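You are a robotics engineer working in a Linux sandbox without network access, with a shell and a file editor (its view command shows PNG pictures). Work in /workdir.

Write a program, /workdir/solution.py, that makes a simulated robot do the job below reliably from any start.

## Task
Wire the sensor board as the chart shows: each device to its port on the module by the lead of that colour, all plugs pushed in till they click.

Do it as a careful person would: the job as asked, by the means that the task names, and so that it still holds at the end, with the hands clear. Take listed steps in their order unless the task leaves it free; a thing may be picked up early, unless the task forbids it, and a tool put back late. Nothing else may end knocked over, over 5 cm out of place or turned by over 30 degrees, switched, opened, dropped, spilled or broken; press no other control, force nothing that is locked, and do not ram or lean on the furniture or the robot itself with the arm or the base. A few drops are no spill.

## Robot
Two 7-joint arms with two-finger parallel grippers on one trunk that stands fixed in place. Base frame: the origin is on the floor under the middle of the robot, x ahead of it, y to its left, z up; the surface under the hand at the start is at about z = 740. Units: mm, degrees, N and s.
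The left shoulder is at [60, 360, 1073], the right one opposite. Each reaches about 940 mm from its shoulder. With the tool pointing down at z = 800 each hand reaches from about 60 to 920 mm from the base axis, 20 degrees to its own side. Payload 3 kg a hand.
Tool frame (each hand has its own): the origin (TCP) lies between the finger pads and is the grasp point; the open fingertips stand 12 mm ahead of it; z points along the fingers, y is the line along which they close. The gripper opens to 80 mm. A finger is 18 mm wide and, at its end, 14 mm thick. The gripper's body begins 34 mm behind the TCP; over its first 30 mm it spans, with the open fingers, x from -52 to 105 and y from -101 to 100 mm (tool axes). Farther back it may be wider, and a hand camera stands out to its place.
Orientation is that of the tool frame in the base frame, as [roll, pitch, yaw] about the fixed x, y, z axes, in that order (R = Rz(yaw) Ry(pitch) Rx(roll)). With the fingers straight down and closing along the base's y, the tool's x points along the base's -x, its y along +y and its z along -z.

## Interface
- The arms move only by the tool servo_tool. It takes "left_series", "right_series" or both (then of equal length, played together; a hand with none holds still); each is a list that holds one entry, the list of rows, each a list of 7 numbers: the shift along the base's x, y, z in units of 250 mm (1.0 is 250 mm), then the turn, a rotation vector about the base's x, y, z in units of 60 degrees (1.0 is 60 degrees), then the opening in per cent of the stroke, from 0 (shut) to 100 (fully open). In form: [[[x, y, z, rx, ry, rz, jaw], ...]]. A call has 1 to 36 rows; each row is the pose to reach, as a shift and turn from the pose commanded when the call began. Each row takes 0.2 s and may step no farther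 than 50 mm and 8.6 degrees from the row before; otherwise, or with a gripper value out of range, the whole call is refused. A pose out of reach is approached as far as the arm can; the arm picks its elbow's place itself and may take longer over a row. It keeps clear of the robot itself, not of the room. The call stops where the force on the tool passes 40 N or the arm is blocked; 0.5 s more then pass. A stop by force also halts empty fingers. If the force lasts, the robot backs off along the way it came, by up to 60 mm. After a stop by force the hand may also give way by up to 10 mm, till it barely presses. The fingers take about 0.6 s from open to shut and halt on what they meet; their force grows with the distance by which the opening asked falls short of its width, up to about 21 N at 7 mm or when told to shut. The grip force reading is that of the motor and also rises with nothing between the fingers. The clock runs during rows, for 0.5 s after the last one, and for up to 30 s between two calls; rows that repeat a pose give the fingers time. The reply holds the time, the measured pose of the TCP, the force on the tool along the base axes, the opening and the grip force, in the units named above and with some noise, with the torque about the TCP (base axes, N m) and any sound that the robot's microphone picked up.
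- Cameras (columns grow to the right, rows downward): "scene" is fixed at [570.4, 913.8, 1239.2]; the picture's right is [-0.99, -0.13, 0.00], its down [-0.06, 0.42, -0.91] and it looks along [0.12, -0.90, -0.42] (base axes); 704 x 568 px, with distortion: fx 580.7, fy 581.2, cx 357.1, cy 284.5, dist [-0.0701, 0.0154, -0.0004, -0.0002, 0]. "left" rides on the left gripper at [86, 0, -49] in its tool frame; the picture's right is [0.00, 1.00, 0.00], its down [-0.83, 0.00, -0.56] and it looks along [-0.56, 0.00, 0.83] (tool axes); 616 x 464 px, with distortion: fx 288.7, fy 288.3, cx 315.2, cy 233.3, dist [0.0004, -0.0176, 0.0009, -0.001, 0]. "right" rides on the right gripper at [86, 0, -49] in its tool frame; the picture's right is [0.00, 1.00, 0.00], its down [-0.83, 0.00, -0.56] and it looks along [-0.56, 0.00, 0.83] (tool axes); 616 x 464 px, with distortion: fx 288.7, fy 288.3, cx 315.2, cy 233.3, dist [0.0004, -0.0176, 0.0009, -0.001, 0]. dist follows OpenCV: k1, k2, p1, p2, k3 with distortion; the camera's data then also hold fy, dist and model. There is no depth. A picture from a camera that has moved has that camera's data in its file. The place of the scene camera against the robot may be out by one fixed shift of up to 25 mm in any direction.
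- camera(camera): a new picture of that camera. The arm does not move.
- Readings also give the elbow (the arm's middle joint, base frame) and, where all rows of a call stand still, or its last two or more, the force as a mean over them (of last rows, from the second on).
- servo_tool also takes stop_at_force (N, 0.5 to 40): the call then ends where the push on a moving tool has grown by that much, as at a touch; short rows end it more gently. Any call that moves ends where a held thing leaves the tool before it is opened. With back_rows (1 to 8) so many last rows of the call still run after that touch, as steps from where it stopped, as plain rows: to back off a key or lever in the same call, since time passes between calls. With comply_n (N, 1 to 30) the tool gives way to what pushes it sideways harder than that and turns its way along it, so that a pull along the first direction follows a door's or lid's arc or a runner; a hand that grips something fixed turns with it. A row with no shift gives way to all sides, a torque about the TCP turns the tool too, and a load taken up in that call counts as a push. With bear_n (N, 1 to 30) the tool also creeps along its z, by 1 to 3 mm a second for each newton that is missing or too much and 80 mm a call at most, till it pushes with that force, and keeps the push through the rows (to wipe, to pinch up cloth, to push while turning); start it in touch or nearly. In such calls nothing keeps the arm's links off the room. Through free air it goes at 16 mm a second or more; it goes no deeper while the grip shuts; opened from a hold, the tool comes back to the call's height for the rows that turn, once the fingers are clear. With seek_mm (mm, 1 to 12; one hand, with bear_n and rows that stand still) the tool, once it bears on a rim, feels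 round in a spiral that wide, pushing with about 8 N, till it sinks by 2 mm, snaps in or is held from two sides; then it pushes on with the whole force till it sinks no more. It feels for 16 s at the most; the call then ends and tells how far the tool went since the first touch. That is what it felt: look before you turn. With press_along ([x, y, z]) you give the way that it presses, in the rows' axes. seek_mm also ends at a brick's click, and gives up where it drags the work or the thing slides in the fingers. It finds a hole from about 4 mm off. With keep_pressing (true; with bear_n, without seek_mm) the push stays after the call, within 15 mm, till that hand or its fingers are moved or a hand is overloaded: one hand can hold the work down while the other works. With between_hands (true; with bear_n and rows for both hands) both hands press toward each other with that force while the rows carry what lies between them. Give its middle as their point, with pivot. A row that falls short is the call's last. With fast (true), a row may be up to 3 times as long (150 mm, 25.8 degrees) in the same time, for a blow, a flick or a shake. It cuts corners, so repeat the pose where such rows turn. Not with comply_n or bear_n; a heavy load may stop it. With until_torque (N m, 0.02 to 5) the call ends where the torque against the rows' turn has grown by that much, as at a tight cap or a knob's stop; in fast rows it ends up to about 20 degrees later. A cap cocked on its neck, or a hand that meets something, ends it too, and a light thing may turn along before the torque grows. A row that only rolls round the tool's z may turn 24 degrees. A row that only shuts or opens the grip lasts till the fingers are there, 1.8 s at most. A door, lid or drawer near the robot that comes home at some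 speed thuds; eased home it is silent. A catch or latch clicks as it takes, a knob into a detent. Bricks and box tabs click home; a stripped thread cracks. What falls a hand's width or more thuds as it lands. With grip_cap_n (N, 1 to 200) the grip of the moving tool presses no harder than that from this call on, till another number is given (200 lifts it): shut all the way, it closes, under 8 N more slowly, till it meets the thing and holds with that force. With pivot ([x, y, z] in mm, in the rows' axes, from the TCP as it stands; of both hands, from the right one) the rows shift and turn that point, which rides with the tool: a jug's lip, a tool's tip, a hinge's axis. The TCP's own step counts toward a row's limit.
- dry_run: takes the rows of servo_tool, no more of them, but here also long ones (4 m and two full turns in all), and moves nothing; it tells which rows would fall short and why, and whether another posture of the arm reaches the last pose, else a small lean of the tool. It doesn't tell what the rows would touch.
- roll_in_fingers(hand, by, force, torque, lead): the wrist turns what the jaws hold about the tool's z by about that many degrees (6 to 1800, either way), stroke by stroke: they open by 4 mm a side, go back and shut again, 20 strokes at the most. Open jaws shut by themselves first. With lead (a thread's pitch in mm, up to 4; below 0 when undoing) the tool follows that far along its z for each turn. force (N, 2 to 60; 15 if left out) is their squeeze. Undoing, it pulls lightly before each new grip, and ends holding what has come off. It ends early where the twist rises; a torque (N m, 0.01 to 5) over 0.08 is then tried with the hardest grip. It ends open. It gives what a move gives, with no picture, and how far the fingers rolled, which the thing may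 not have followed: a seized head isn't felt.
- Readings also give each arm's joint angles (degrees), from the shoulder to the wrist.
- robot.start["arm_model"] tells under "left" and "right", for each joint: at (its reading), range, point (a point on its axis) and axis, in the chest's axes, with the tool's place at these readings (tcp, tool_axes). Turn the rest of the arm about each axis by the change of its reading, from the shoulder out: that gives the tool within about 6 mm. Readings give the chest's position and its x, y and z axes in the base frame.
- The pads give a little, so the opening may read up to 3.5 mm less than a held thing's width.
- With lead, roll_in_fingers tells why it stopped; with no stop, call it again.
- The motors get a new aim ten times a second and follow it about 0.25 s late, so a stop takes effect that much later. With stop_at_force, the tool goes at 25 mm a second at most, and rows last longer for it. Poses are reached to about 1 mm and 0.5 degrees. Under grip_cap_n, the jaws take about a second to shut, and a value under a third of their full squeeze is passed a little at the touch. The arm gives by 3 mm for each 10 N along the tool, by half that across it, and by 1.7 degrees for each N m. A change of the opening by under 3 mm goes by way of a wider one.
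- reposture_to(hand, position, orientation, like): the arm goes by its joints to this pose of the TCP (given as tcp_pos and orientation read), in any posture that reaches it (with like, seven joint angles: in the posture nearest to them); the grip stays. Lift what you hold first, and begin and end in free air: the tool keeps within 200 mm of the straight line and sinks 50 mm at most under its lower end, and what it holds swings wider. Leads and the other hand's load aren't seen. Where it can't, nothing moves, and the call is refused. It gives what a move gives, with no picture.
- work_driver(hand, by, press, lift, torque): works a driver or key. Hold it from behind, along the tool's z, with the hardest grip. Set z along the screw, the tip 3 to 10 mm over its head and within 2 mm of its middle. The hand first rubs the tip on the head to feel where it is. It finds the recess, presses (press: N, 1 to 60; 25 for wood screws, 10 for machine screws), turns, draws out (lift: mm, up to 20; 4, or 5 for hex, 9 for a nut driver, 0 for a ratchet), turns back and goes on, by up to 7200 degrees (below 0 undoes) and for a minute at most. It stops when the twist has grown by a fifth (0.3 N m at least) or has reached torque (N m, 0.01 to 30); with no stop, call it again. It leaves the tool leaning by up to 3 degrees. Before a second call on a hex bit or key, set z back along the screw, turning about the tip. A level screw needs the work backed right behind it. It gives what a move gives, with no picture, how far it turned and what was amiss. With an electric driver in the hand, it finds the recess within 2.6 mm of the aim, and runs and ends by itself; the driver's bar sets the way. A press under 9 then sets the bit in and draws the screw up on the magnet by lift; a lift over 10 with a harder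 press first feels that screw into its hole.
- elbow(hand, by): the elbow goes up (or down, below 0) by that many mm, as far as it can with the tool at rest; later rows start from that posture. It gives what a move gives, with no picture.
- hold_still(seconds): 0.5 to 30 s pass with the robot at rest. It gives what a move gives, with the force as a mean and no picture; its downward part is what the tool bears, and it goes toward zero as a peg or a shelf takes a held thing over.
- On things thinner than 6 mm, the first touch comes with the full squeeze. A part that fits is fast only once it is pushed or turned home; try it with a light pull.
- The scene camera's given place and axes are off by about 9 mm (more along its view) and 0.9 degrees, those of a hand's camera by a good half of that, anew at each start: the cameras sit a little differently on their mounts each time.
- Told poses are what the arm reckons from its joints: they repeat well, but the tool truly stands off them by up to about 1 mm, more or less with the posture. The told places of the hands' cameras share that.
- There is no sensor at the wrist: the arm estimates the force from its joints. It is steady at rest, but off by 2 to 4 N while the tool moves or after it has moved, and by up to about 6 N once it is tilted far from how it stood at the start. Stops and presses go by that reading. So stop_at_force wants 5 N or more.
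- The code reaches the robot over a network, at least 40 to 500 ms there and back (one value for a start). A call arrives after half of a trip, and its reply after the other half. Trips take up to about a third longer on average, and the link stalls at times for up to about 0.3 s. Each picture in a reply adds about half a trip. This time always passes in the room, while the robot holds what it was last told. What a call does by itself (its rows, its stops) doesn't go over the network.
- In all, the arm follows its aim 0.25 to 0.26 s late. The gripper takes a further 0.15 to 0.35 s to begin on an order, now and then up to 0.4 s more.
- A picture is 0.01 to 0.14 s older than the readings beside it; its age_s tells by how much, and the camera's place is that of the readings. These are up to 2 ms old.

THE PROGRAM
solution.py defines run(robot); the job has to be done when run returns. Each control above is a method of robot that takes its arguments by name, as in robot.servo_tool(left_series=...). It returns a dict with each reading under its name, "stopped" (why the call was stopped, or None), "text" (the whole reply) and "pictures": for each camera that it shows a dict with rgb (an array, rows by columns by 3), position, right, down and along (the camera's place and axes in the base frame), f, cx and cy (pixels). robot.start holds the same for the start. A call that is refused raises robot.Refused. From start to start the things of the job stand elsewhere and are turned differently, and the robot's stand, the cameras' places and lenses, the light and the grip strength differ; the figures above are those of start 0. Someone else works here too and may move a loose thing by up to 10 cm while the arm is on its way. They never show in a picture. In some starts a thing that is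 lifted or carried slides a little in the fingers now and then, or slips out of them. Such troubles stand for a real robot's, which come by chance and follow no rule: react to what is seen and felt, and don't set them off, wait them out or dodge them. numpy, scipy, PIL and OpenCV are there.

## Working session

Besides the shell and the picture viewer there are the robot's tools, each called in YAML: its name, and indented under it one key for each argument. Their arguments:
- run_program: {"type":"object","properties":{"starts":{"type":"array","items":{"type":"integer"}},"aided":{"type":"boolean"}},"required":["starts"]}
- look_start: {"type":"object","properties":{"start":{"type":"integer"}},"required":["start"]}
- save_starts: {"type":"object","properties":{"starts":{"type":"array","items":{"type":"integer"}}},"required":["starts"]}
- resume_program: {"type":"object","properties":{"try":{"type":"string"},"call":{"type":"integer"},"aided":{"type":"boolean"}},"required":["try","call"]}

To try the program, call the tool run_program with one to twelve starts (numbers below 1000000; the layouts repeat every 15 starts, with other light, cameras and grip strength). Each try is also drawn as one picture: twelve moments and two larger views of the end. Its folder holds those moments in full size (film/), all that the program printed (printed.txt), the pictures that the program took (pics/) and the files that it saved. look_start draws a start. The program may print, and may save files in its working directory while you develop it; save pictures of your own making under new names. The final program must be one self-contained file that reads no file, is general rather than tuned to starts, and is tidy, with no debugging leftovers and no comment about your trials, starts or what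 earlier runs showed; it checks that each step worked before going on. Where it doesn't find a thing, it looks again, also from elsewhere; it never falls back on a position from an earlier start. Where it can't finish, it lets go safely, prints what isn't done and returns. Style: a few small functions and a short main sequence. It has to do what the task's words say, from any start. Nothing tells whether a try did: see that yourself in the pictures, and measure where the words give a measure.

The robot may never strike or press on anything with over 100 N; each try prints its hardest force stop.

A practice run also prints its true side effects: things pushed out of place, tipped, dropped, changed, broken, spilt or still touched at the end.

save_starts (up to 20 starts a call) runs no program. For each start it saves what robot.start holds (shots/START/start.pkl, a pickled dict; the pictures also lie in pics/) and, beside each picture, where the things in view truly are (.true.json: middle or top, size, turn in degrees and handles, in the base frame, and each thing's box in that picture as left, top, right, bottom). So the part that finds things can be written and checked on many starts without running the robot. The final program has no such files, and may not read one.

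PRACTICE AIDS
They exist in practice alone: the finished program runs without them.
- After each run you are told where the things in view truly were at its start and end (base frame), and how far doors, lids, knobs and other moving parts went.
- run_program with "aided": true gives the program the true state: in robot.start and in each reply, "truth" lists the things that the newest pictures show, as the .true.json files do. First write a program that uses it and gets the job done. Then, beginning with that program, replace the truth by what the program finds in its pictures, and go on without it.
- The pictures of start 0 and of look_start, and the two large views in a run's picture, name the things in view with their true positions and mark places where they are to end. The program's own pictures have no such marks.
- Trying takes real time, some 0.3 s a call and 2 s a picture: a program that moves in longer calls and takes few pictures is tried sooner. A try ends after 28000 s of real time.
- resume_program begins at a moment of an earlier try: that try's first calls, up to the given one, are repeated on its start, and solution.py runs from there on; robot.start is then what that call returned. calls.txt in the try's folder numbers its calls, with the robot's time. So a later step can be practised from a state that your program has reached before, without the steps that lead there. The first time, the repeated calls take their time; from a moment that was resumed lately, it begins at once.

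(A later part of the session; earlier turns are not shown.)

```bash
cd /workdir; ls; ls dev runs; cat dev/p1_see.py
```

```text
dev
mont.py
pics
runs
shots
solution.py
start0
v
dev:
base.py
cal.pkl
dbg.py
e1.py
e2.py
e3.py
e4.py
e5.py
e6.py
e7.py
geo.py
kin.py
mounts.pkl
off.py
p1_see.py
p2_map.py
p3_hand.py
t1.py
t10.py
t11.py
t12.py
t2.py
t3.py
t4.py
t5.py
t6.py
t7.py
t8.py
t9.py
v1.py
x1.py
x2.py

runs:
002_start0
003_start0
004_start0
005_start0
006_start0
007_start0
007_start1
007_start2
007_start3
007_start4
007_start5
007_start6
007_start7
008_start10
008_start11
008_start12
008_start13
008_start14
008_start8
008_start9
009_start0
010_start0
"""Wire the sensor board as its chart shows.

Lengths are in mm and angles in degrees.  Once the board is found, all places are in its
frame: x = 0 on the socket faces (the robot stands at -x), y along the row, z = 0 on the bench.
"""
from collections import Counter, namedtuple

import cv2
import numpy as np
from scipy import ndimage, sparse
from scipy.optimize import least_squares
from scipy.sparse.csgraph import dijkstra
from scipy.spatial.transform import Rotation

COLOURS = ("yellow", "orange", "green", "purple", "black")
BENCH_TINT = np.array([0.87, 1.03, 1.15])   # the blue of the bench, as a ratio to white
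SOCKET_HEIGHT = 49.2
PLUG_RADIUS = 7.5
UP = np.array([0.0, 0.0, 1.0])

Plug = namedtuple("Plug", "middle heading")


class Stuck(Exception):
    """The job cannot go on."""


def toward(heading):
    angle = np.radians(heading)
    return np.stack([np.cos(angle), np.sin(angle), 0 * angle], -1)


def grid(xs, ys, zs):
    return np.stack(np.meshgrid(xs, ys, zs, indexing="ij"), -1).squeeze().astype(float)


# ---------------------------------------------------------------- cameras, sockets and chart

class View:
    """A picture and the camera that took it."""

    def __init__(self, picture, origin, frame, mount):
        u, _, vt = np.linalg.svd(np.array([picture[k] for k in ("right", "down", "along")], float).T)
        self.told = (np.array(picture["position"]) - origin) @ frame, frame.T @ u @ vt
        self.focal = np.array([picture["f"], picture["fy"]])
        self.centre = np.array([picture["cx"], picture["cy"]])
        self.distortion = picture["dist"]
        self.rgb = np.asarray(picture["rgb"], np.float32)
        self.remount(mount)

    def remount(self, mount):
        """Correct the told camera pose by a shift and a turn in the camera's own axes."""
        position, axes = self.told
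        self.position = position + axes @ mount[:3]
        self.axes = axes @ Rotation.from_rotvec(mount[3:], degrees=True).as_matrix()
        return self

    def project(self, points):
        local = (points - self.position) @ self.axes
        x, y = np.moveaxis(np.clip(local[..., :2] / np.maximum(local[..., 2:], 1.0), -1.5, 1.5), -1, 0)
        k1, k2, p1, p2, k3 = self.distortion
        rr = x * x + y * y
        radial = 1 + rr * (k1 + rr * (k2 + rr * k3))
        return np.stack([x * radial + 2 * p1 * x * y + p2 * (rr + 2 * x * x),
                         y * radial + 2 * p2 * x * y + p1 * (rr + 2 * y * y)], -1) * self.focal + self.centre

    def sample(self, points):
        """The colours seen at a 2-D array of points; NaN outside the picture."""
        pixels = self.project(points).astype(np.float32)
        return cv2.remap(self.rgb, pixels, None, cv2.INTER_LINEAR, borderValue=(np.nan,) * 3)

    def carry_to(self, points, axis, value):
        """Move points along their lines of sight until one coordinate has the given value."""
        rays = points - self.position
        return self.position + rays * (value - self.position[axis]) / rays[..., axis, None]


def ring_centre(view, guess):
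    """The point where the brightness gradients around a socket meet."""
    steps = np.arange(-13, 13.1, 0.25)
    offsets = grid([0], steps, steps)
    weight = np.clip(12 - np.linalg.norm(offsets, axis=-1), 0, 1)
    centre = guess.copy()
    for _ in range(5):
        grey = cv2.GaussianBlur(view.sample(centre + offsets).mean(-1), (0, 0), 2.5)
        if np.isnan(grey).any():
            return None
        along_y, along_z = np.gradient(grey)
        across = np.stack([along_z * weight, -along_y * weight], -1).reshape(-1, 2)
        centre[1:] += np.linalg.lstsq(across, (across * offsets[..., 1:].reshape(-1, 2)).sum(1), rcond=None)[0]
    return centre


def find_rings(view, face, height):
    """Points on the upright plane x = face where the view shows a dark hole in an even ring."""
    points = grid([face], np.arange(-500, 600), height + np.arange(-50, 50))
    grey = cv2.GaussianBlur(view.sample(points).mean(-1), (0, 0), 1.2)
    ring = np.array([np.roll(grey, np.round(7 * toward(a)[:2]).astype(int), (0, 1)) for a in np.arange(0, 360, 22.5)])
    score = np.nan_to_num((ring.mean(0) - grey) / (ring.std(0) + 0.05 * ring.mean(0) + 1))
    peaks = points[(score > 5) & (score == ndimage.maximum_filter(score, 15))]
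    return [centre for centre in (ring_centre(view, peak) for peak in peaks) if centre is not None]


def fit_row(shots, hands):
    """Fit the hands' camera mounts and a level row of sockets to the (hand, view) shots.

    Updates the mounts and returns the sockets that were seen more than once, left to right.
    """
    split = 6 * len(hands)
    fit = start = np.r_[np.concatenate([hand.mount for hand in hands]), 0, 0, SOCKET_HEIGHT]
    leeway = np.r_[np.tile([20, 20, 40, 2, 2, 2], len(hands)), 200, 200, 200]
    sightings = []

    def mount(fit, hand):
        return fit[:split].reshape(-1, 6)[hands.index(hand)]

    def row(fit):
        (face, skew, height), ys = fit[split:split + 3], fit[split + 3:]
        return np.c_[face + skew * ys / 100, ys, np.full(len(ys), height)]

    def misfit(fit):
        prior = (fit[:split + 3] - start) / leeway
        return np.concatenate([prior] + [(view.remount(mount(fit, hand)).project(row(fit)[which]) - pixels).ravel()
                                         for hand, view, which, pixels in sightings])

    for hand, view in shots:
        face, _, height = fit[split:split + 3]
        rings = find_rings(view.remount(mount(fit, hand)), face, height)
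        which, pixels = [], []
        for ring in rings:
            x, y, _ = view.carry_to(ring, 2, height)
            if abs(x - face) < 40:
                if not (abs(fit[split + 3:] - y) < 19).any():
                    fit = np.r_[fit, y]
                which.append(abs(fit[split + 3:] - y).argmin())
                pixels.append(view.project(ring))
        if which:
            sightings.append((hand, view, which, np.array(pixels)))
            fit = least_squares(misfit, fit, loss="soft_l1", f_scale=0.5).x
    for hand in hands:
        hand.mount = mount(fit, hand)
    seen = Counter(k for _, _, which, _ in sightings for k in which)
    sockets = row(fit)[[k for k in seen if seen[k] > 1]]
    return sockets[np.argsort(-sockets[:, 1])]


def tints(ratio):
    """Warmth (red over blue), greenness and brightness of colours given as a ratio to a backdrop."""
    red, green, blue = np.moveaxis(np.log(ratio + 0.02), -1, 0)
    return red - blue, green - (red + blue) / 2, ratio.mean(-1)


def colour_masks(ratio):
    """Where each lead colour, and bare metal, shows in colours given as a ratio to the bench."""
    warm, green, bright = tints(ratio)
    neutral = (warm > 0.14) & (warm < 0.55) & (abs(green + 0.03) < 0.14)
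    return {"yellow": (warm > 0.7) & (green > 0.16 * warm), "orange": (warm > 0.7) & (green <= 0.16 * warm),
            "green": (green > 0.25) & (green > 0.8 * warm), "purple": (green < -0.25) & (warm < 0.5),
            "black": neutral & (bright < 0.75), "metal": neutral & (bright >= 0.75)}


def read_chart(view, sockets):
    """The lead colour for each socket, from picture rows that cross one line below every socket."""
    rgb = cv2.GaussianBlur(view.rgb, (1, 3), 0)
    ratio = rgb / np.maximum(cv2.morphologyEx(rgb, cv2.MORPH_CLOSE, np.ones((1, 15))), 1)
    masks = colour_masks(ratio / BENCH_TINT)
    order = slice(None, None, -1 if view.axes[1, 0] > 0 else 1)
    votes = Counter()
    for row, shade in enumerate(ratio.min(-1)):
        runs, count = ndimage.label(shade < 0.6)
        if count != len(sockets):
            continue
        columns = np.ravel(ndimage.minimum_position(shade, runs, range(1, count + 1)))[order]
        colours = tuple(next((c for c in COLOURS if masks[c][row, column]), None) for column in columns)
        paired = None not in colours and set(Counter(colours).values()) == {2}
        if paired and abs(np.corrcoef(columns, sockets[:, 1])[0, 1]) > 0.997:
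            votes[colours] += 1
    return next((colours for colours, count in votes.most_common(1) if count >= 3), None)
```

```bash
cd /workdir; cat dev/p2_map.py; cat dev/p3_hand.py
```

```text
# ---------------------------------------------------------------- the board and the leads on the bench

class Board:
    """The sockets, what is plugged into them, and the room that the board takes up."""

    def __init__(self, sockets, colours):
        self.sockets, self.colours, self.filled = sockets, colours, set()
        ys = sockets[:, 1]
        self.ports = [k for k, y in enumerate(ys) if np.sort(abs(ys - y))[1] < 50]
        ports = ys[self.ports]
        self.solids = [((43, ys[-1] - 65, 0), (100, ys[0] + 35, 173)),              # plate
                       ((0, ports[-1] - 31, 21), (45, ports[0] + 30, 96))]          # module
        self.solids += [((-1, y - 23, 32), (45, y + 23, 141)) for y in ys if y not in ports]
        self.solids += [((-16, (a + b) / 2 - 9, 41), (0, (a + b) / 2 + 9, 59))      # capped ports
                        for a, b in zip(ports, ports[1:]) if a - b > 63]

    def boxes(self):
        plugs = [((-48, y - 8, 41), (0, y + 8, 58)) for y in self.sockets[sorted(self.filled), 1]]
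        return np.array(self.solids + plugs, float)

    def clearance(self, points):
        """Distance of each point from the board and the plugs in it."""
        low, high = self.boxes().transpose(1, 0, 2)
        outside = np.maximum(np.maximum(low - points[..., None, :], points[..., None, :] - high), 0)
        return np.sqrt((outside ** 2).sum(-1).min(-1))

    def hides(self, eye, points):
        """Which points the board screens from the eye."""
        rays = points - eye + 1e-9
        hidden = np.zeros(points.shape[:-1], bool)
        for low, high in self.boxes():
            a, b = (low - eye) / rays, (high - eye) / rays
            hidden |= np.maximum(np.minimum(a, b).max(-1), 0) < np.minimum(np.maximum(a, b).min(-1), 1)
        return hidden


def bench_ratio(view, points):
    """Colours at the points as a ratio to the bench's; NaN where the fingers may be in the way."""
    pixels = view.rgb[::4, ::4].reshape(-1, 3)
    warm, green, _ = tints(pixels / 255)
    bluish = pixels[(warm > -0.5) & (warm < -0.08) & (abs(green) < 0.15)]
    return view.sample(points) / (np.median(bluish, 0) if len(bluish) > 500 else 130 * BENCH_TINT)


class Plan:
    """A top view of part of the bench, one cell to the mm, sorted into colours."""

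    def __init__(self, views, board, low, high, height=8.0):
        self.points = grid(np.arange(low[0], high[0]), np.arange(low[1], high[1]), [height])
        ratio = np.full(self.points.shape, np.nan)
        nearest = np.full(self.points.shape[:2], np.inf)
        for view in views:
            colours = bench_ratio(view, self.points)
            fingers = view.project(self.points)[..., 1] > view.centre[1] + 72
            distance = np.linalg.norm(self.points - view.position, axis=-1)
            better = (distance < nearest) & ~(np.isnan(colours[..., 0]) | fingers | board.hides(view.position, self.points))
            ratio[better], nearest[better] = colours[better], distance[better]
        self.seen = np.isfinite(nearest)
        self.ratio = ratio
        warm, green, bright = tints(ratio)
        masks = colour_masks(ratio)
        coloured = ndimage.binary_dilation(np.any([masks[c] for c in COLOURS if c != "black"], 0), iterations=2)
        smooth = ndimage.gaussian_filter(np.nan_to_num(bright), 0.8)
        masks["black"] |= (smooth < 0.72 * ndimage.grey_closing(smooth, 9)) & (warm > 0) & ~coloured
        self.masks = {name: ndimage.binary_opening(mask, np.ones((2, 2))) for name, mask in masks.items()}
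        self.bare = (abs(warm) < 0.14) & (abs(green) < 0.14) & ~self.masks["black"]

    def at(self, layer, points):
        cells = np.round(points[..., :2] - self.points[0, 0, :2]).astype(int)
        return layer[tuple(np.clip(cells[..., k], 0, layer.shape[k] - 1) for k in (0, 1))]

    def plug_score(self, colour, middles, headings):
        """How well a plug (coloured body, metal collar, black nose) fits at each middle and heading."""
        own, metal, black = (self.masks[name] for name in (colour, "metal", "black"))
        parts = ((own, 1.0, np.arange(-15, 5, 2), (-5.5, -2, 2, 5.5)), (own, 0.3, (-26, -23, -20), (-2, 2)),
                 (own, -0.5, np.arange(-25, 5, 4), (-10, 10)), (metal, 0.6, (7.5, 10, 12.5, 15), (-3, -1, 1, 3)),
                 (self.bare, -0.4, (8, 11, 14), (-4, 0, 4)), (black, 0.5, (18.5, 21, 24, 27), (-2, 0, 2)),
                 (black, -0.3, (21, 24, 27), (-7, 7)), (black, -0.2, (31, 33), (-2, 0, 2)))
        along, across = toward(headings), toward(headings + 90)
        score = 0
        for layer, weight, us, vs in parts:
            u, v = (a.reshape(-1, 1, 1, 1) for a in np.meshgrid(us, vs))
            score = score + weight * self.at(layer, middles[:, None] + u * along + v * across).mean(0)
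        return score

    def plugs(self, colour, within=None):
        """The plugs of one colour that lie in view, best fit first."""
        thick = ndimage.distance_transform_edt(self.masks[colour]) * (1 if within is None else within)
        found = []
        for _ in range(8):
            if thick.max() < 4:
                break
            middle, heading = self.points.reshape(-1, 3)[thick.argmax()], 0
            thick[np.linalg.norm(self.points - middle, axis=-1) < 16] = 0
            for reach, step, turns in ((14, 2, np.arange(0, 360, 10)), (3, 0.5, np.arange(-8, 8.1, 1))):
                steps = np.arange(-reach, reach + 0.1, step)
                middles, headings = middle + grid(steps, steps, [0]).reshape(-1, 3), heading + turns
                score = self.plug_score(colour, middles, headings)
                best = np.argwhere(score > score.max() - (0.03 if step < 1 else 1e-6))[:None if step < 1 else 1]
                middle, heading = middles[best[:, 0]].mean(0), headings[best[:, 1]].mean()
            found.append((score.max(), Plug(middle, (heading + 180) % 360 - 180)))
        plugs = []
        for score, plug in sorted(found, key=lambda pair: -pair[0]):
            if score > 1.45 and all(np.linalg.norm(plug.middle - other.middle) > 14 for other in plugs):
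                plugs.append(plug)
        self.scores = sorted(round(s, 2) for s, _ in found)[::-1]
        return plugs[:2]


# ---------------------------------------------------------------- the hands

TILT = 32.0       # lean of the fingers toward a held plug's nose; the camera then looks straight down
SAFE = 135.0      # height at which a hand clears the devices and the leads


def tool_axes(heading, tilt):
    """Fingers pointing down and leaning by `tilt` toward `heading`, with the camera on that side."""
    return Rotation.from_euler("yz", [-tilt, heading], degrees=True).as_matrix() @ np.diag([1.0, -1.0, -1.0])


class Hand:
    """One arm with its gripper and camera, commanded in the board's frame."""

    def __init__(self, robot, name):
        self.robot, self.name, self.side = robot, name, 1 if name == "left" else -1
        self.origin, self.frame = np.array([760.0, 0.0, 740.0]), np.eye(3)
        self.mount, self.opening, self.reply = np.zeros(6), 80.0, robot.start

    @property
    def position(self):
        return (np.array(self.reply[self.name + "_tcp_pos"]) - self.origin) @ self.frame

    @property
    def axes(self):
        return self.frame.T @ Rotation.from_euler("xyz", self.reply[self.name + "_orientation"], degrees=True).as_matrix()

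    @property
    def heading(self):
        return self.unwrap(np.degrees(np.arctan2(self.axes[0, 1], -self.axes[1, 1])))

    @property
    def gap(self):
        return self.reply[self.name + "_finger_gap"]

    def unwrap(self, heading):
        """The same heading within the half turn to either side of this hand's outward direction."""
        return (heading - 90 * self.side + 180) % 360 - 180 + 90 * self.side

    def rows(self, position, heading, tilt, count):
        start, goal = np.array([self.heading, np.degrees(np.arcsin(self.axes[2, 0]))]), np.array([heading, tilt])
        rows = []
        for share in np.arange(1, count + 1) / count:
            turn = Rotation.from_matrix(tool_axes(*(start + share * (goal - start))) @ self.axes.T).as_rotvec(degrees=True)
            rows.append([*self.frame @ (position - self.position) * share / 250, *self.frame @ turn / 60, self.opening / 0.8])
        return np.array(rows).tolist()

    def steps(self, position, heading, tilt, pace):
        turn = np.hypot(heading - self.heading, tilt - np.degrees(np.arcsin(self.axes[2, 0])))
        return int(min(36, 1 + max(np.linalg.norm(position - self.position) / pace, turn / 7)))

    def servo(self, rows, **options):
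        self.reply = self.robot.servo_tool(**{self.name + "_series": [rows]}, **options)
        return not self.reply["stopped"]

    def move(self, position, heading=None, tilt=TILT, pace=40, **options):
        """Go straight to a pose, `pace` mm to the row; True if nothing stopped the hand."""
        pose = np.array(position, float), self.heading if heading is None else heading, tilt
        return self.servo(self.rows(*pose, self.steps(*pose, pace)), **options)

    def stay(self, count=1, **options):
        return self.servo([[0.0] * 6 + [self.opening / 0.8]] * count, **options)

    def grip(self, opening):
        self.opening = opening
        self.stay()

    def travel(self, position, heading, tilt=TILT):
        """Go to a pose by way of the safe height."""
        if self.position[2] < SAFE - 10:
            self.move([*self.position[:2], SAFE], tilt=np.degrees(np.arcsin(self.axes[2, 0])))
        if position[2] < SAFE - 10:
            self.move([*position[:2], SAFE], heading, tilt)
        return self.move(position, heading, tilt)

    def look(self):
        picture = self.robot.camera(camera=self.name)["pictures"][self.name]
        return View(picture, self.origin, self.frame, self.mount)

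    def park(self, y=330):
        self.opening = 80.0
        self.travel([-215, 80 + self.side * y, 235], 0)


def move_both(hands, poses, pace=25):
    """Move both hands together, each to its (position, heading)."""
    count = max(hand.steps(np.array(position), heading, TILT, pace) for hand, (position, heading) in zip(hands, poses))
    reply = hands[0].robot.servo_tool(**{hand.name + "_series": [hand.rows(np.array(position), heading, TILT, count)]
                                         for hand, (position, heading) in zip(hands, poses)})
    for hand in hands:
        hand.reply = reply
    return not reply["stopped"]


def settle_frame(hands, sockets):
    """Put the hands' frame on the row of sockets and return the sockets in that frame."""
    skew, face = np.polyfit(sockets[:, 1], sockets[:, 0], 1)
    shift = np.array([face, 0, sockets[0, 2] - SOCKET_HEIGHT])
    turn = Rotation.from_euler("z", -np.arctan(skew)).as_matrix()
    for hand in hands:
        hand.origin, hand.frame = hand.origin + hand.frame @ shift, hand.frame @ turn
    return (sockets - shift) @ turn


def survey(hands):
    """Find the sockets, calibrate both hand cameras on them and read the chart."""
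    shots = []
    for hand in hands[::-1]:
        side, mine = hand.side, []
        y = 70 + 160 * side
        for x, shift, z, turn, tilt in ((-160, 0, 190, 0, -10), (-60, 0, 190, 0, 10), (-80, 0, 110, 0, -25),
                                        (-90, -90, 120, 40, -15), (-90, 90, 120, -40, -15)):
            hand.move([x, y + side * shift, z], side * (180 + turn), tilt)
            mine.append((hand, hand.look()))
        hand.move([-160, y, 180], side * 90, 20)
        hand.move([-180, y, 130], 0, 38)
        mine.insert(3, (hand, hand.look()))
        fit_row(mine, [hand])
        shots += mine
        if side < 0:
            hand.move([-180, -300, 220], 0)
    sockets = settle_frame(hands, fit_row(shots, hands))
    left = hands[0]
    left.move([0, 130, 350], 180, -42)
    colours = read_chart(left.look(), sockets)
    return Board(sockets, colours)


def overview(hands, board):
    for hand in hands:
        hand.park(180)
    return Plan([hand.look() for hand in hands], board, (-260, -400), (45, 570))
```

```bash
cd /workdir; cat dev/dbg.py; cat dev/x2.py; cat dev/off.py; ls runs/010_start0; cat runs/010_start0/log.txt | cut -c1-220 | tail -80
```

```text
# ---- development only
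import pickle, time
from PIL import Image
np.set_printoptions(precision=1,suppress=True,linewidth=220)
_F=[];_N=[0]
def log(*a):
    if not _F:_F.append(open('log.txt','w'))
    print(*a,file=_F[0],flush=True)
PAL={'yellow':(255,230,0),'orange':(255,120,0),'green':(0,190,0),'purple':(170,0,220),'black':(0,0,0),'metal':(255,255,255)}
def draw(plan,plugs=(),pts=()):
    im=np.full(plan.points.shape,(120,90,90),np.uint8);im[plan.bare]=(120,150,180);im[~plan.seen]=(60,60,60)
    for k,m in plan.masks.items():im[m]=PAL[k]
    px=lambda p:(int(round(p[1]-plan.points[0,0,1])),int(round(p[0]-plan.points[0,0,0])))
    for p in plugs:cv2.arrowedLine(im,px(p.middle-28*toward(p.heading)),px(p.middle+28*toward(p.heading)),(255,0,0),1,tipLength=.15)
    for p in pts:cv2.circle(im,px(p),1,(0,255,255),-1)
    return im[::-1,::-1]
def photo(plan):
    return np.nan_to_num(plan.ratio*130*BENCH_TINT).clip(0,255).astype(np.uint8)[::-1,::-1]
def save(im,tag):
    _N[0]+=1;Image.fromarray(im).save('d%03d_%s.png'%(_N[0],tag));log('saved d%03d_%s'%(_N[0],tag))
_servo=Hand.servo
def _logged(self,rows,**o):
    goal=self.position+np.array(rows[-1][:3])@self.frame*250
    ok=_servo(self,rows,**o);r=self.reply;n=self.name
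    extra=[l for l in r['text'].split('\n') if not l.startswith(('left','right','t:','chest','stop'))]
    err=np.linalg.norm(goal-self.position)
    log('  %s t%.0f'%(n[0],r['t']),self.position,'h%.0f'%self.heading,'E%.1f'%err,'F',np.round(r[n+'_force']).astype(int),'g%.1f'%self.gap,'q',np.round(r[n+'_joint angles']).astype(int),(r['stopped'] or '').split('): ')[-1][:32],' '.join(l for l in extra if 'heard' in l)[:60])
    return ok
Hand.servo=_logged
_both=move_both
def move_both(hands,poses,**k):
    ok=_both(hands,poses,**k);r=hands[0].reply
    log('  both t%.0f'%r['t'],*[str(h.position)+' h%.0f E%.1f g%.1f F%s'%(h.heading,np.linalg.norm(h.position-p[0]),h.gap,np.round(r[h.name+'_force']).astype(int)) for h,p in zip(hands,poses)],(r['stopped'] or '')[:90],' '.join(l for l in r['text'].split('\n') if 'heard' in l)[:60])
    return ok
def scene(h,tag):
    save(np.asarray(h.robot.camera(camera='scene')['pictures']['scene']['rgb']),tag)
def down(h,p,hd,op,tilt=TILT):
    h.opening=op;h.move([*p[:2],60],hd,tilt);h.move([*p[:2],21],hd,tilt)
    h.move([*p[:2],11],hd,tilt,pace=1,stop_at_force=6)
def pick(h,board,c,plug):
    hd=h.unwrap(plug.heading);h.opening=80
    h.travel([*(plug.middle-42*toward(hd))[:2],125],hd)
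    pl=Plan([h.look()],board,plug.middle-70,plug.middle+70);p=pl.plugs(c)[0];save(photo(pl),'close')
    hd=h.unwrap(p.heading);down(h,p.middle-9*toward(hd),hd,28);h.grip(0)
def ov(hands,board,tag):
    plan=overview(hands,board);save(photo(plan),tag);return plan
def wire(hands,board,plan,c):
    L,R=hands;R.park()
    ps=sorted(plan.plugs(c),key=lambda p:-p.middle[1]);ks=[k for k,x in enumerate(board.colours) if x==c]
    for h,p in zip(hands,ps):pick(h,board,c,p)
    move_both(hands,[([-220,h.position[1]-h.side*10,190],h.side*80) for h in hands]);scene(L,'lift')
    y=board.sockets[ks[0],1]
    move_both(hands,[([-180,y,170],0),([-180,y-280,170],-10)])
    for h,k in zip(hands,ks):
        s=board.sockets[k]
        h.move(s+[-90,0,70],0,pace=25)
        h.move(s+[-55,0,7.8],0,pace=15);h.move(s+[-44,0,7.8],0,pace=10)
        h.stay(4,bear_n=15,seek_mm=5,press_along=[1,0,0])
        h.move(h.position+[-2,0,0],pace=1);h.move(h.position+[2.5,0,0],pace=1)
        h.grip(28);h.move(h.position+[-15,0,60]);h.park();board.filled.add(k)
def run(robot):
    hands=L,R=Hand(robot,'left'),Hand(robot,'right')
    board=survey(hands);log(L.origin,board.sockets[:,1],board.colours)
    plan=ov(hands,board,'start')
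    for c in ('green','orange'):
        wire(hands,board,plan,c);plan=ov(hands,board,c);scene(L,c)
    # cable grasp on black near its right plug, carry
    p=min(plan.plugs('black'),key=lambda p:p.middle[1]);L.park()
    ys=p.middle[1]+70;col=plan.masks['black'][:,int(ys+400)];xs=plan.points[col,0,0];x=xs[abs(xs-p.middle[0]).argmin()]
    log('cable',x,ys)
    R.travel([x-35,ys,125],0,32);R.opening=0
    R.move([x+14,ys,60],0);R.move([x+14,ys,21],0);R.move([x+14,ys,11],0,pace=1,stop_at_force=6);z=R.position[2]+1
    R.move([-185,ys,z],0,pace=8,stop_at_force=10);scene(L,'rake')
    plan=ov(hands,board,'raked')
import pickle,glob,json,time,types
np.set_printoptions(precision=1,suppress=True,linewidth=220)
O0=np.array([760.,0,740])
def survey_log(s):
    return pickle.load(open(glob.glob(f'/workdir/runs/00[78]_start{s}/log.pkl')[0],'rb'))
class H:
    def __init__(s,n):s.name=n;s.mount=np.zeros(6)
PAL={'yellow':(255,230,0),'orange':(255,120,0),'green':(0,190,0),'purple':(170,0,220),'black':(0,0,0),'metal':(255,255,255)}
def draw(plan,plugs=(),pts=()):
    im=np.full(plan.points.shape,(120,90,90),np.uint8);im[plan.bare]=(120,150,180);im[~plan.seen]=(60,60,60)
    for k,m in plan.masks.items():im[m]=PAL[k]
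    px=lambda p:(int(round(p[1]-plan.points[0,0,1])),int(round(p[0]-plan.points[0,0,0])))
    for p in plugs:cv2.arrowedLine(im,px(p.middle-28*toward(p.heading)),px(p.middle+28*toward(p.heading)),(255,0,0),1,tipLength=.15)
    for p in pts:cv2.circle(im,px(p),1,(0,255,255),-1)
    return im[::-1,::-1]
def load_layout(s):
    S,ml,mr=pickle.load(open('/workdir/dev/cal.pkl','rb'))[s];O=np.array([S[:,0].mean(),0,S[0,2]-SOCKET_HEIGHT])
    board=Board(S-O,'yellow green purple green yellow orange purple black orange black'.split())
    views=[View(r['pictures'][c],O,np.eye(3),ml if c=='left' else mr) for t,c,r in survey_log(s) if t=='home']
    return O,board,views
calls.txt
d001_start.png
d002_close.png
d003_close.png
d004_lift.png
d005_green.png
d006_green.png
d007_close.png
d008_close.png
d009_lift.png
d010_orange.png
d011_orange.png
film
film.png
log.txt
pics
printed.txt
solution.py
  l t68 [-205.1  300.3  125.4] h89 E0.7 F [-1  2  0] g79.9 q [-13  20  28 128 -52  56 -38]  
saved d002_close
  l t70 [-204.8  331.3   60. ] h89 E0.4 F [0 0 1] g28.6 q [-13  28  23 127 -60  51 -33]  
  l t71 [-204.   331.4   20.7] h89 E0.7 F [ 2 -1  1] g28.6 q [-12  34  22 125 -65  50 -29]  
  l t74 [-203.9  332.    15.6] h89 E4.6 F [0 1 0] g28.6 q [-12  35  22 124 -65  50 -28] the force on the tool changed by 
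  l t75 [-203.8  332.    15.6] h89 E0.1 F [0 0 0] g13.9 q [-12  35  22 124 -65  50 -28]  
  r t79 [-213.1  -83.3  125.5] h-90 E1.0 F [ 3 -3  1] g79.9 q [ 16  32  23 107 -39  71 -30]  
saved d003_close
  r t80 [-211.  -116.6   60.8] h-91 E0.9 F [3 0 0] g27.5 q [ 15  37  20 110 -44  63 -26]  
  r t82 [-211.  -116.2   21. ] h-91 E0.2 F [ 1 -1  0] g27.5 q [ 16  42  18 108 -45  61 -25]  
  r t84 [-211.2 -116.2   15.1] h-91 E4.1 F [ 2  0 -1] g27.5 q [ 16  43  18 108 -46  61 -24] the force on the tool changed by 
  r t86 [-211.1 -116.3   15. ] h-91 E0.2 F [ 2  0 -1] g13.9 q [ 16  43  18 108 -46  61 -24]  
  both t88 [-220.   322.8  189.2] h80 E1.1 g13.9 F[ 0  1 -1] [-219.7 -106.8  189.2] h-80 E1.0 g13.9 F[ 2 -2 -3]  
saved d004_lift
  both t92 [-180.2  301.9  170.1] h-0 E0.4 g13.9 F[-1  1  1] [-180.1   23.   170.6] h-10 E1.0 g13.9 F[ 4 -1 -1]  
  l t94 [-89.9 301.6 119.6] h-0 E0.7 F [-1  0  0] g13.9 q [-23  30  22 120 -92   7 -98]  
  l t96 [-55.2 302.5  56.7] h0 E0.5 F [-2  0  1] g13.9 q [-20  43  20 108 -99   8 -93]  
  l t97 [-44.4 301.6  57.4] h0 E0.9 F [0 0 0] g13.9 q [-20  44  20 106 -97   8 -95]  
  l t102 [-25.7 302.8  57.8] h-0 E18.7 F [-2  1  0] g13.9 q [ -21   46   21  104  -88   10 -105] it sank and bears again, or is h heard: snap
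  l t103 [-25.8 302.8  57.6] h-0 E1.9 F [2 1 0] g13.9 q [ -20   46   20  104  -90    9 -103]  
  l t105 [-25.9 302.8  57.3] h0 E2.6 F [-5  1  1] g13.9 q [ -20   46   20  103  -91    9 -101]  
  l t106 [-25.1 302.9  57.2] h0 E0.8 F [-2  1  1] g28.2 q [ -20   46   20  103  -91    9 -102]  
  l t107 [-40.4 303.  117.2] h0 E0.3 F [2 0 0] g28.2 q [ -24   37   24  112  -81   10 -110]  
  l t109 [-40.1 302.4 135.1] h-0 E0.7 F [-1  0  2] g79.9 q [ -25   35   26  113  -77   10 -114]  
  l t112 [-215.   409.7  234.8] h-0 E0.3 F [0 0 1] g79.9 q [-124   13  108  152  -55    3 -145]  
  r t114 [-89.9 148.6 119.5] h-0 E0.3 F [ 2 -2 -1] g13.9 q [ 23  55  26  77 -67  42 -97]  
  r t116 [-55.4 148.3  57.4] h0 E0.7 F [ 2 -1 -1] g13.9 q [  25   67   24   64  -67   40 -101]  
  r t117 [-44.  148.7  56. ] h-0 E1.0 F [ 3  0 -2] g13.9 q [  26   69   24   59  -66   42 -103]  
  r t122 [-25.9 150.   57.5] h-0 E18.2 F [-1 -3 -2] g13.9 q [  26   74   26   50  -62   45 -110] it sank and bears again, or is h heard: snap
  r t123 [-26.1 149.9  57.3] h-0 E1.8 F [ 4  1 -3] g13.9 q [  26   74   25   52  -64   43 -108]  
  r t124 [-26.1 150.1  57.4] h-0 E2.5 F [-3 -2 -1] g13.9 q [  26   74   25   51  -64   44 -108]  
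  r t126 [-25.3 150.3  57. ] h-0 E0.9 F [ 0 -2 -1] g28.2 q [  27   74   25   51  -63   44 -108]  
  r t127 [-40.4 150.  117. ] h-0 E0.3 F [ 4 -1 -1] g28.2 q [  24   63   26   63  -63   44 -106]  
  r t129 [-39.9 150.3 135.1] h-0 E0.6 F [ 3 -2 -1] g79.9 q [  24   61   26   63  -62   45 -107]  
  r t132 [-215.6 -250.5  234.9] h-0 E0.8 F [ 3 -1 -1] g79.9 q [ -12   -5   18  151  -48    3 -126]  
  l t134 [-214.7  260.1  235.5] h0 E0.6 F [0 0 2] g79.9 q [-125    7  130  149  -64    8 -116]  
  r t135 [-214.4  -99.2  234.6] h-0 E1.1 F [ 4 -1 -1] g79.9 q [  -4    3   30  138  -56   18 -104]  
saved d005_green
saved d006_green
  r t139 [-216.  -250.7  235.3] h0 E1.2 F [ 3 -1 -4] g79.9 q [ -10   -6   16  152  -44    3 -130]  
  l t143 [-163.3  210.8  124.5] h91 E0.9 F [1 0 1] g79.9 q [-122  -32  143  115  -13   52  -57]  
saved d007_close
  l t145 [-163.3  243.5   61. ] h90 E1.2 F [-1  0  0] g28.2 q [-124  -40  142  118   -9   42  -60]  
  l t146 [-163.6  243.7   20.4] h90 E0.8 F [ 1 -1 -1] g28.2 q [-126  -46  144  116   -7   40  -59]  
  l t149 [-163.7  242.2   15.5] h90 E4.6 F [ 0 -2  0] g28.2 q [-126  -46  145  115   -6   39  -59] the force on the tool changed by 
  l t151 [-163.8  243.2   15.5] h90 E1.0 F [ 0 -2 -1] g13.9 q [-126  -46  145  115   -6   39  -59]  
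  r t154 [-165.2 -173.6  125.4] h-90 E1.1 F [ 4 -2  0] g79.9 q [  4  32  25 109 -44  68 -35]  
saved d008_close
  r t156 [-165.4 -204.6   60.3] h-91 E0.3 F [ 2 -2  0] g27.9 q [  2  37  23 111 -51  62 -31]  
  r t158 [-165.1 -203.9   21.3] h-91 E0.8 F [2 0 1] g27.9 q [  3  42  21 109 -53  59 -28]  
  r t160 [-165.4 -204.    15.2] h-90 E4.2 F [ 2 -1  0] g27.9 q [  4  43  21 108 -53  59 -29] the force on the tool changed by 
  r t162 [-165.4 -204.    15.1] h-90 E0.1 F [ 2 -1  0] g13.9 q [  4  43  21 108 -53  59 -29]  
  both t164 [-219.3  232.2  188.7] h80 E1.8 g13.9 F[ 5 -2 -4] [-220.2 -195.1  189.9] h-80 E1.1 g13.9 F[ 2  1 -3]  
saved d009_lift
  both t168 [-179.5   65.9  170.9] h-1 E1.5 g13.9 F[1 2 0] [-180.2 -215.6  170.3] h-10 E0.5 g13.9 F[ 1 -1 -1]  
  l t170 [-92.1  64.6 118.9] h-0 E2.1 F [-2 -1  2] g13.9 q [-134  -36  157  115  -30    5 -120]  
  l t172 [-54.3  64.9  56.7] h0 E0.8 F [0 0 2] g13.9 q [-139  -47  160  104  -28    2 -121]  
  l t173 [-44.2  64.3  58. ] h-0 E1.1 F [-1  1  2] g13.9 q [-140  -48  161  102  -28    3 -122]  
  l t177 [-25.8  65.3  57.7] h0 E18.4 F [-1  3  1] g13.9 q [-144  -50  164   98  -27    7 -126] it sank and bears again, or is h heard: snap
  l t179 [-26.   65.5  57.4] h0 E1.8 F [6 0 1] g13.9 q [-142  -50  162   99  -22    5 -128]  
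  l t180 [-26.   65.5  57.2] h0 E2.5 F [-3  2  2] g13.9 q [-142  -50  162   99  -23    4 -128]  
  l t182 [-25.2  65.6  57.4] h0 E0.8 F [-1  0  1] g28.2 q [-142  -50  162   98  -23    5 -128]  
  l t183 [-40.5  65.3 117.9] h0 E0.7 F [0 0 1] g28.2 q [-137  -42  158  106  -15    7 -135]  
  l t184 [-40.2  65.6 134.9] h0 E0.4 F [-1  0  1] g79.9 q [-135  -40  157  106   -9    8 -140]  
  l t188 [-215.8  409.4  234.6] h0 E1.1 F [-2  0  2] g79.9 q [-144    9  132  156  -24   -2 -170]  
  r t190 [ -89.7 -145.   119.2] h-0 E0.9 F [ 3 -1 -1] g13.9 q [ -6  33  22 114 -84  18 -91]  
  r t191 [ -55.3 -146.    57.4] h-0 E0.5 F [ 3 -1 -1] g13.9 q [ -3  45  19 104 -89  17 -89]  
  r t193 [ -44.3 -146.1   56.7] h0 E0.6 F [ 3 -3 -1] g13.9 q [ -3  46  19 102 -87  17 -91]  
  r t198 [ -26.6 -145.4   57.2] h1 E17.7 F [ 3 -1 -2] g13.9 q [ -4  48  21  98 -82  18 -99] it sank and bears again, or is h heard: snap
  r t199 [ -26.8 -145.5   56.9] h1 E1.8 F [ 6  0 -2] g13.9 q [ -4  48  20  98 -84  17 -97]  
  r t200 [ -27.  -145.4   56.6] h1 E2.7 F [ 0 -3  0] g13.9 q [ -3  48  20  98 -85  18 -96]  
  r t202 [ -26.  -145.2   56.4] h1 E1.0 F [ 3  0 -1] g28.2 q [ -3  48  20  98 -84  18 -96]  
  r t203 [ -41.2 -145.1  116.7] h1 E0.4 F [ 3 -3 -1] g28.2 q [  -7   39   23  106  -78   18 -101]  
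  r t204 [ -40.9 -145.1  134.8] h1 E0.4 F [ 2 -2  0] g79.9 q [  -8   37   25  107  -75   19 -104]  
  r t207 [-214.9 -251.   234.9] h0 E1.0 F [ 4 -2 -1] g79.9 q [ -19   -6   26  152  -43    2 -130]  
  l t208 [-214.8  260.5  235. ] h0 E0.6 F [1 1 1] g79.9 q [-140    6  144  149  -60    6 -118]  
  r t211 [-214.8 -100.5  235.5] h-0 E0.7 F [ 4 -1  0] g79.9 q [ -13    3   39  138  -58   18 -102]  
saved d010_orange
saved d011_orange
  l t216 [-214.   409.   235.4] h-0 E1.4 F [-1  1  0] g79.9 q [-126   12  110  152  -50    2 -149]  
```

```bash
cd /workdir; cat mont.py; R=runs/010_start0; python3 mont.py v/a.png 1 1.2 $R/d001_start.png $R/d005_green.png $R/d010_orange.png; python3 mont.py v/b.png 2 1 $R/d004_lift.png $R/d006_green.png $R/d009_lift.png $R/d011_orange.png; nproc; free -g
```

```text
import sys,cv2,numpy as np
def mont(files,out,cols,scale=1.0):
    ims=[cv2.imread(f) if isinstance(f,str) else f for f in files]
    ims=[cv2.resize(i,None,fx=scale,fy=scale,interpolation=cv2.INTER_AREA if scale<1 else cv2.INTER_CUBIC) for i in ims]
    h=max(i.shape[0] for i in ims);w=max(i.shape[1] for i in ims)
    rows=(len(ims)+cols-1)//cols
    M=np.zeros((rows*h,cols*w,3),np.uint8)
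    for k,i in enumerate(ims):
        M[k//cols*h:k//cols*h+i.shape[0],k%cols*w:k%cols*w+i.shape[1]]=i
    cv2.imwrite(out,M)
if __name__=='__main__':
    mont(sys.argv[4:],sys.argv[1],int(sys.argv[2]),float(sys.argv[3]))
2
               total        used        free      shared  buff/cache   available
Mem:               3           0           3           0           0           3
Swap:              0           0           0
```

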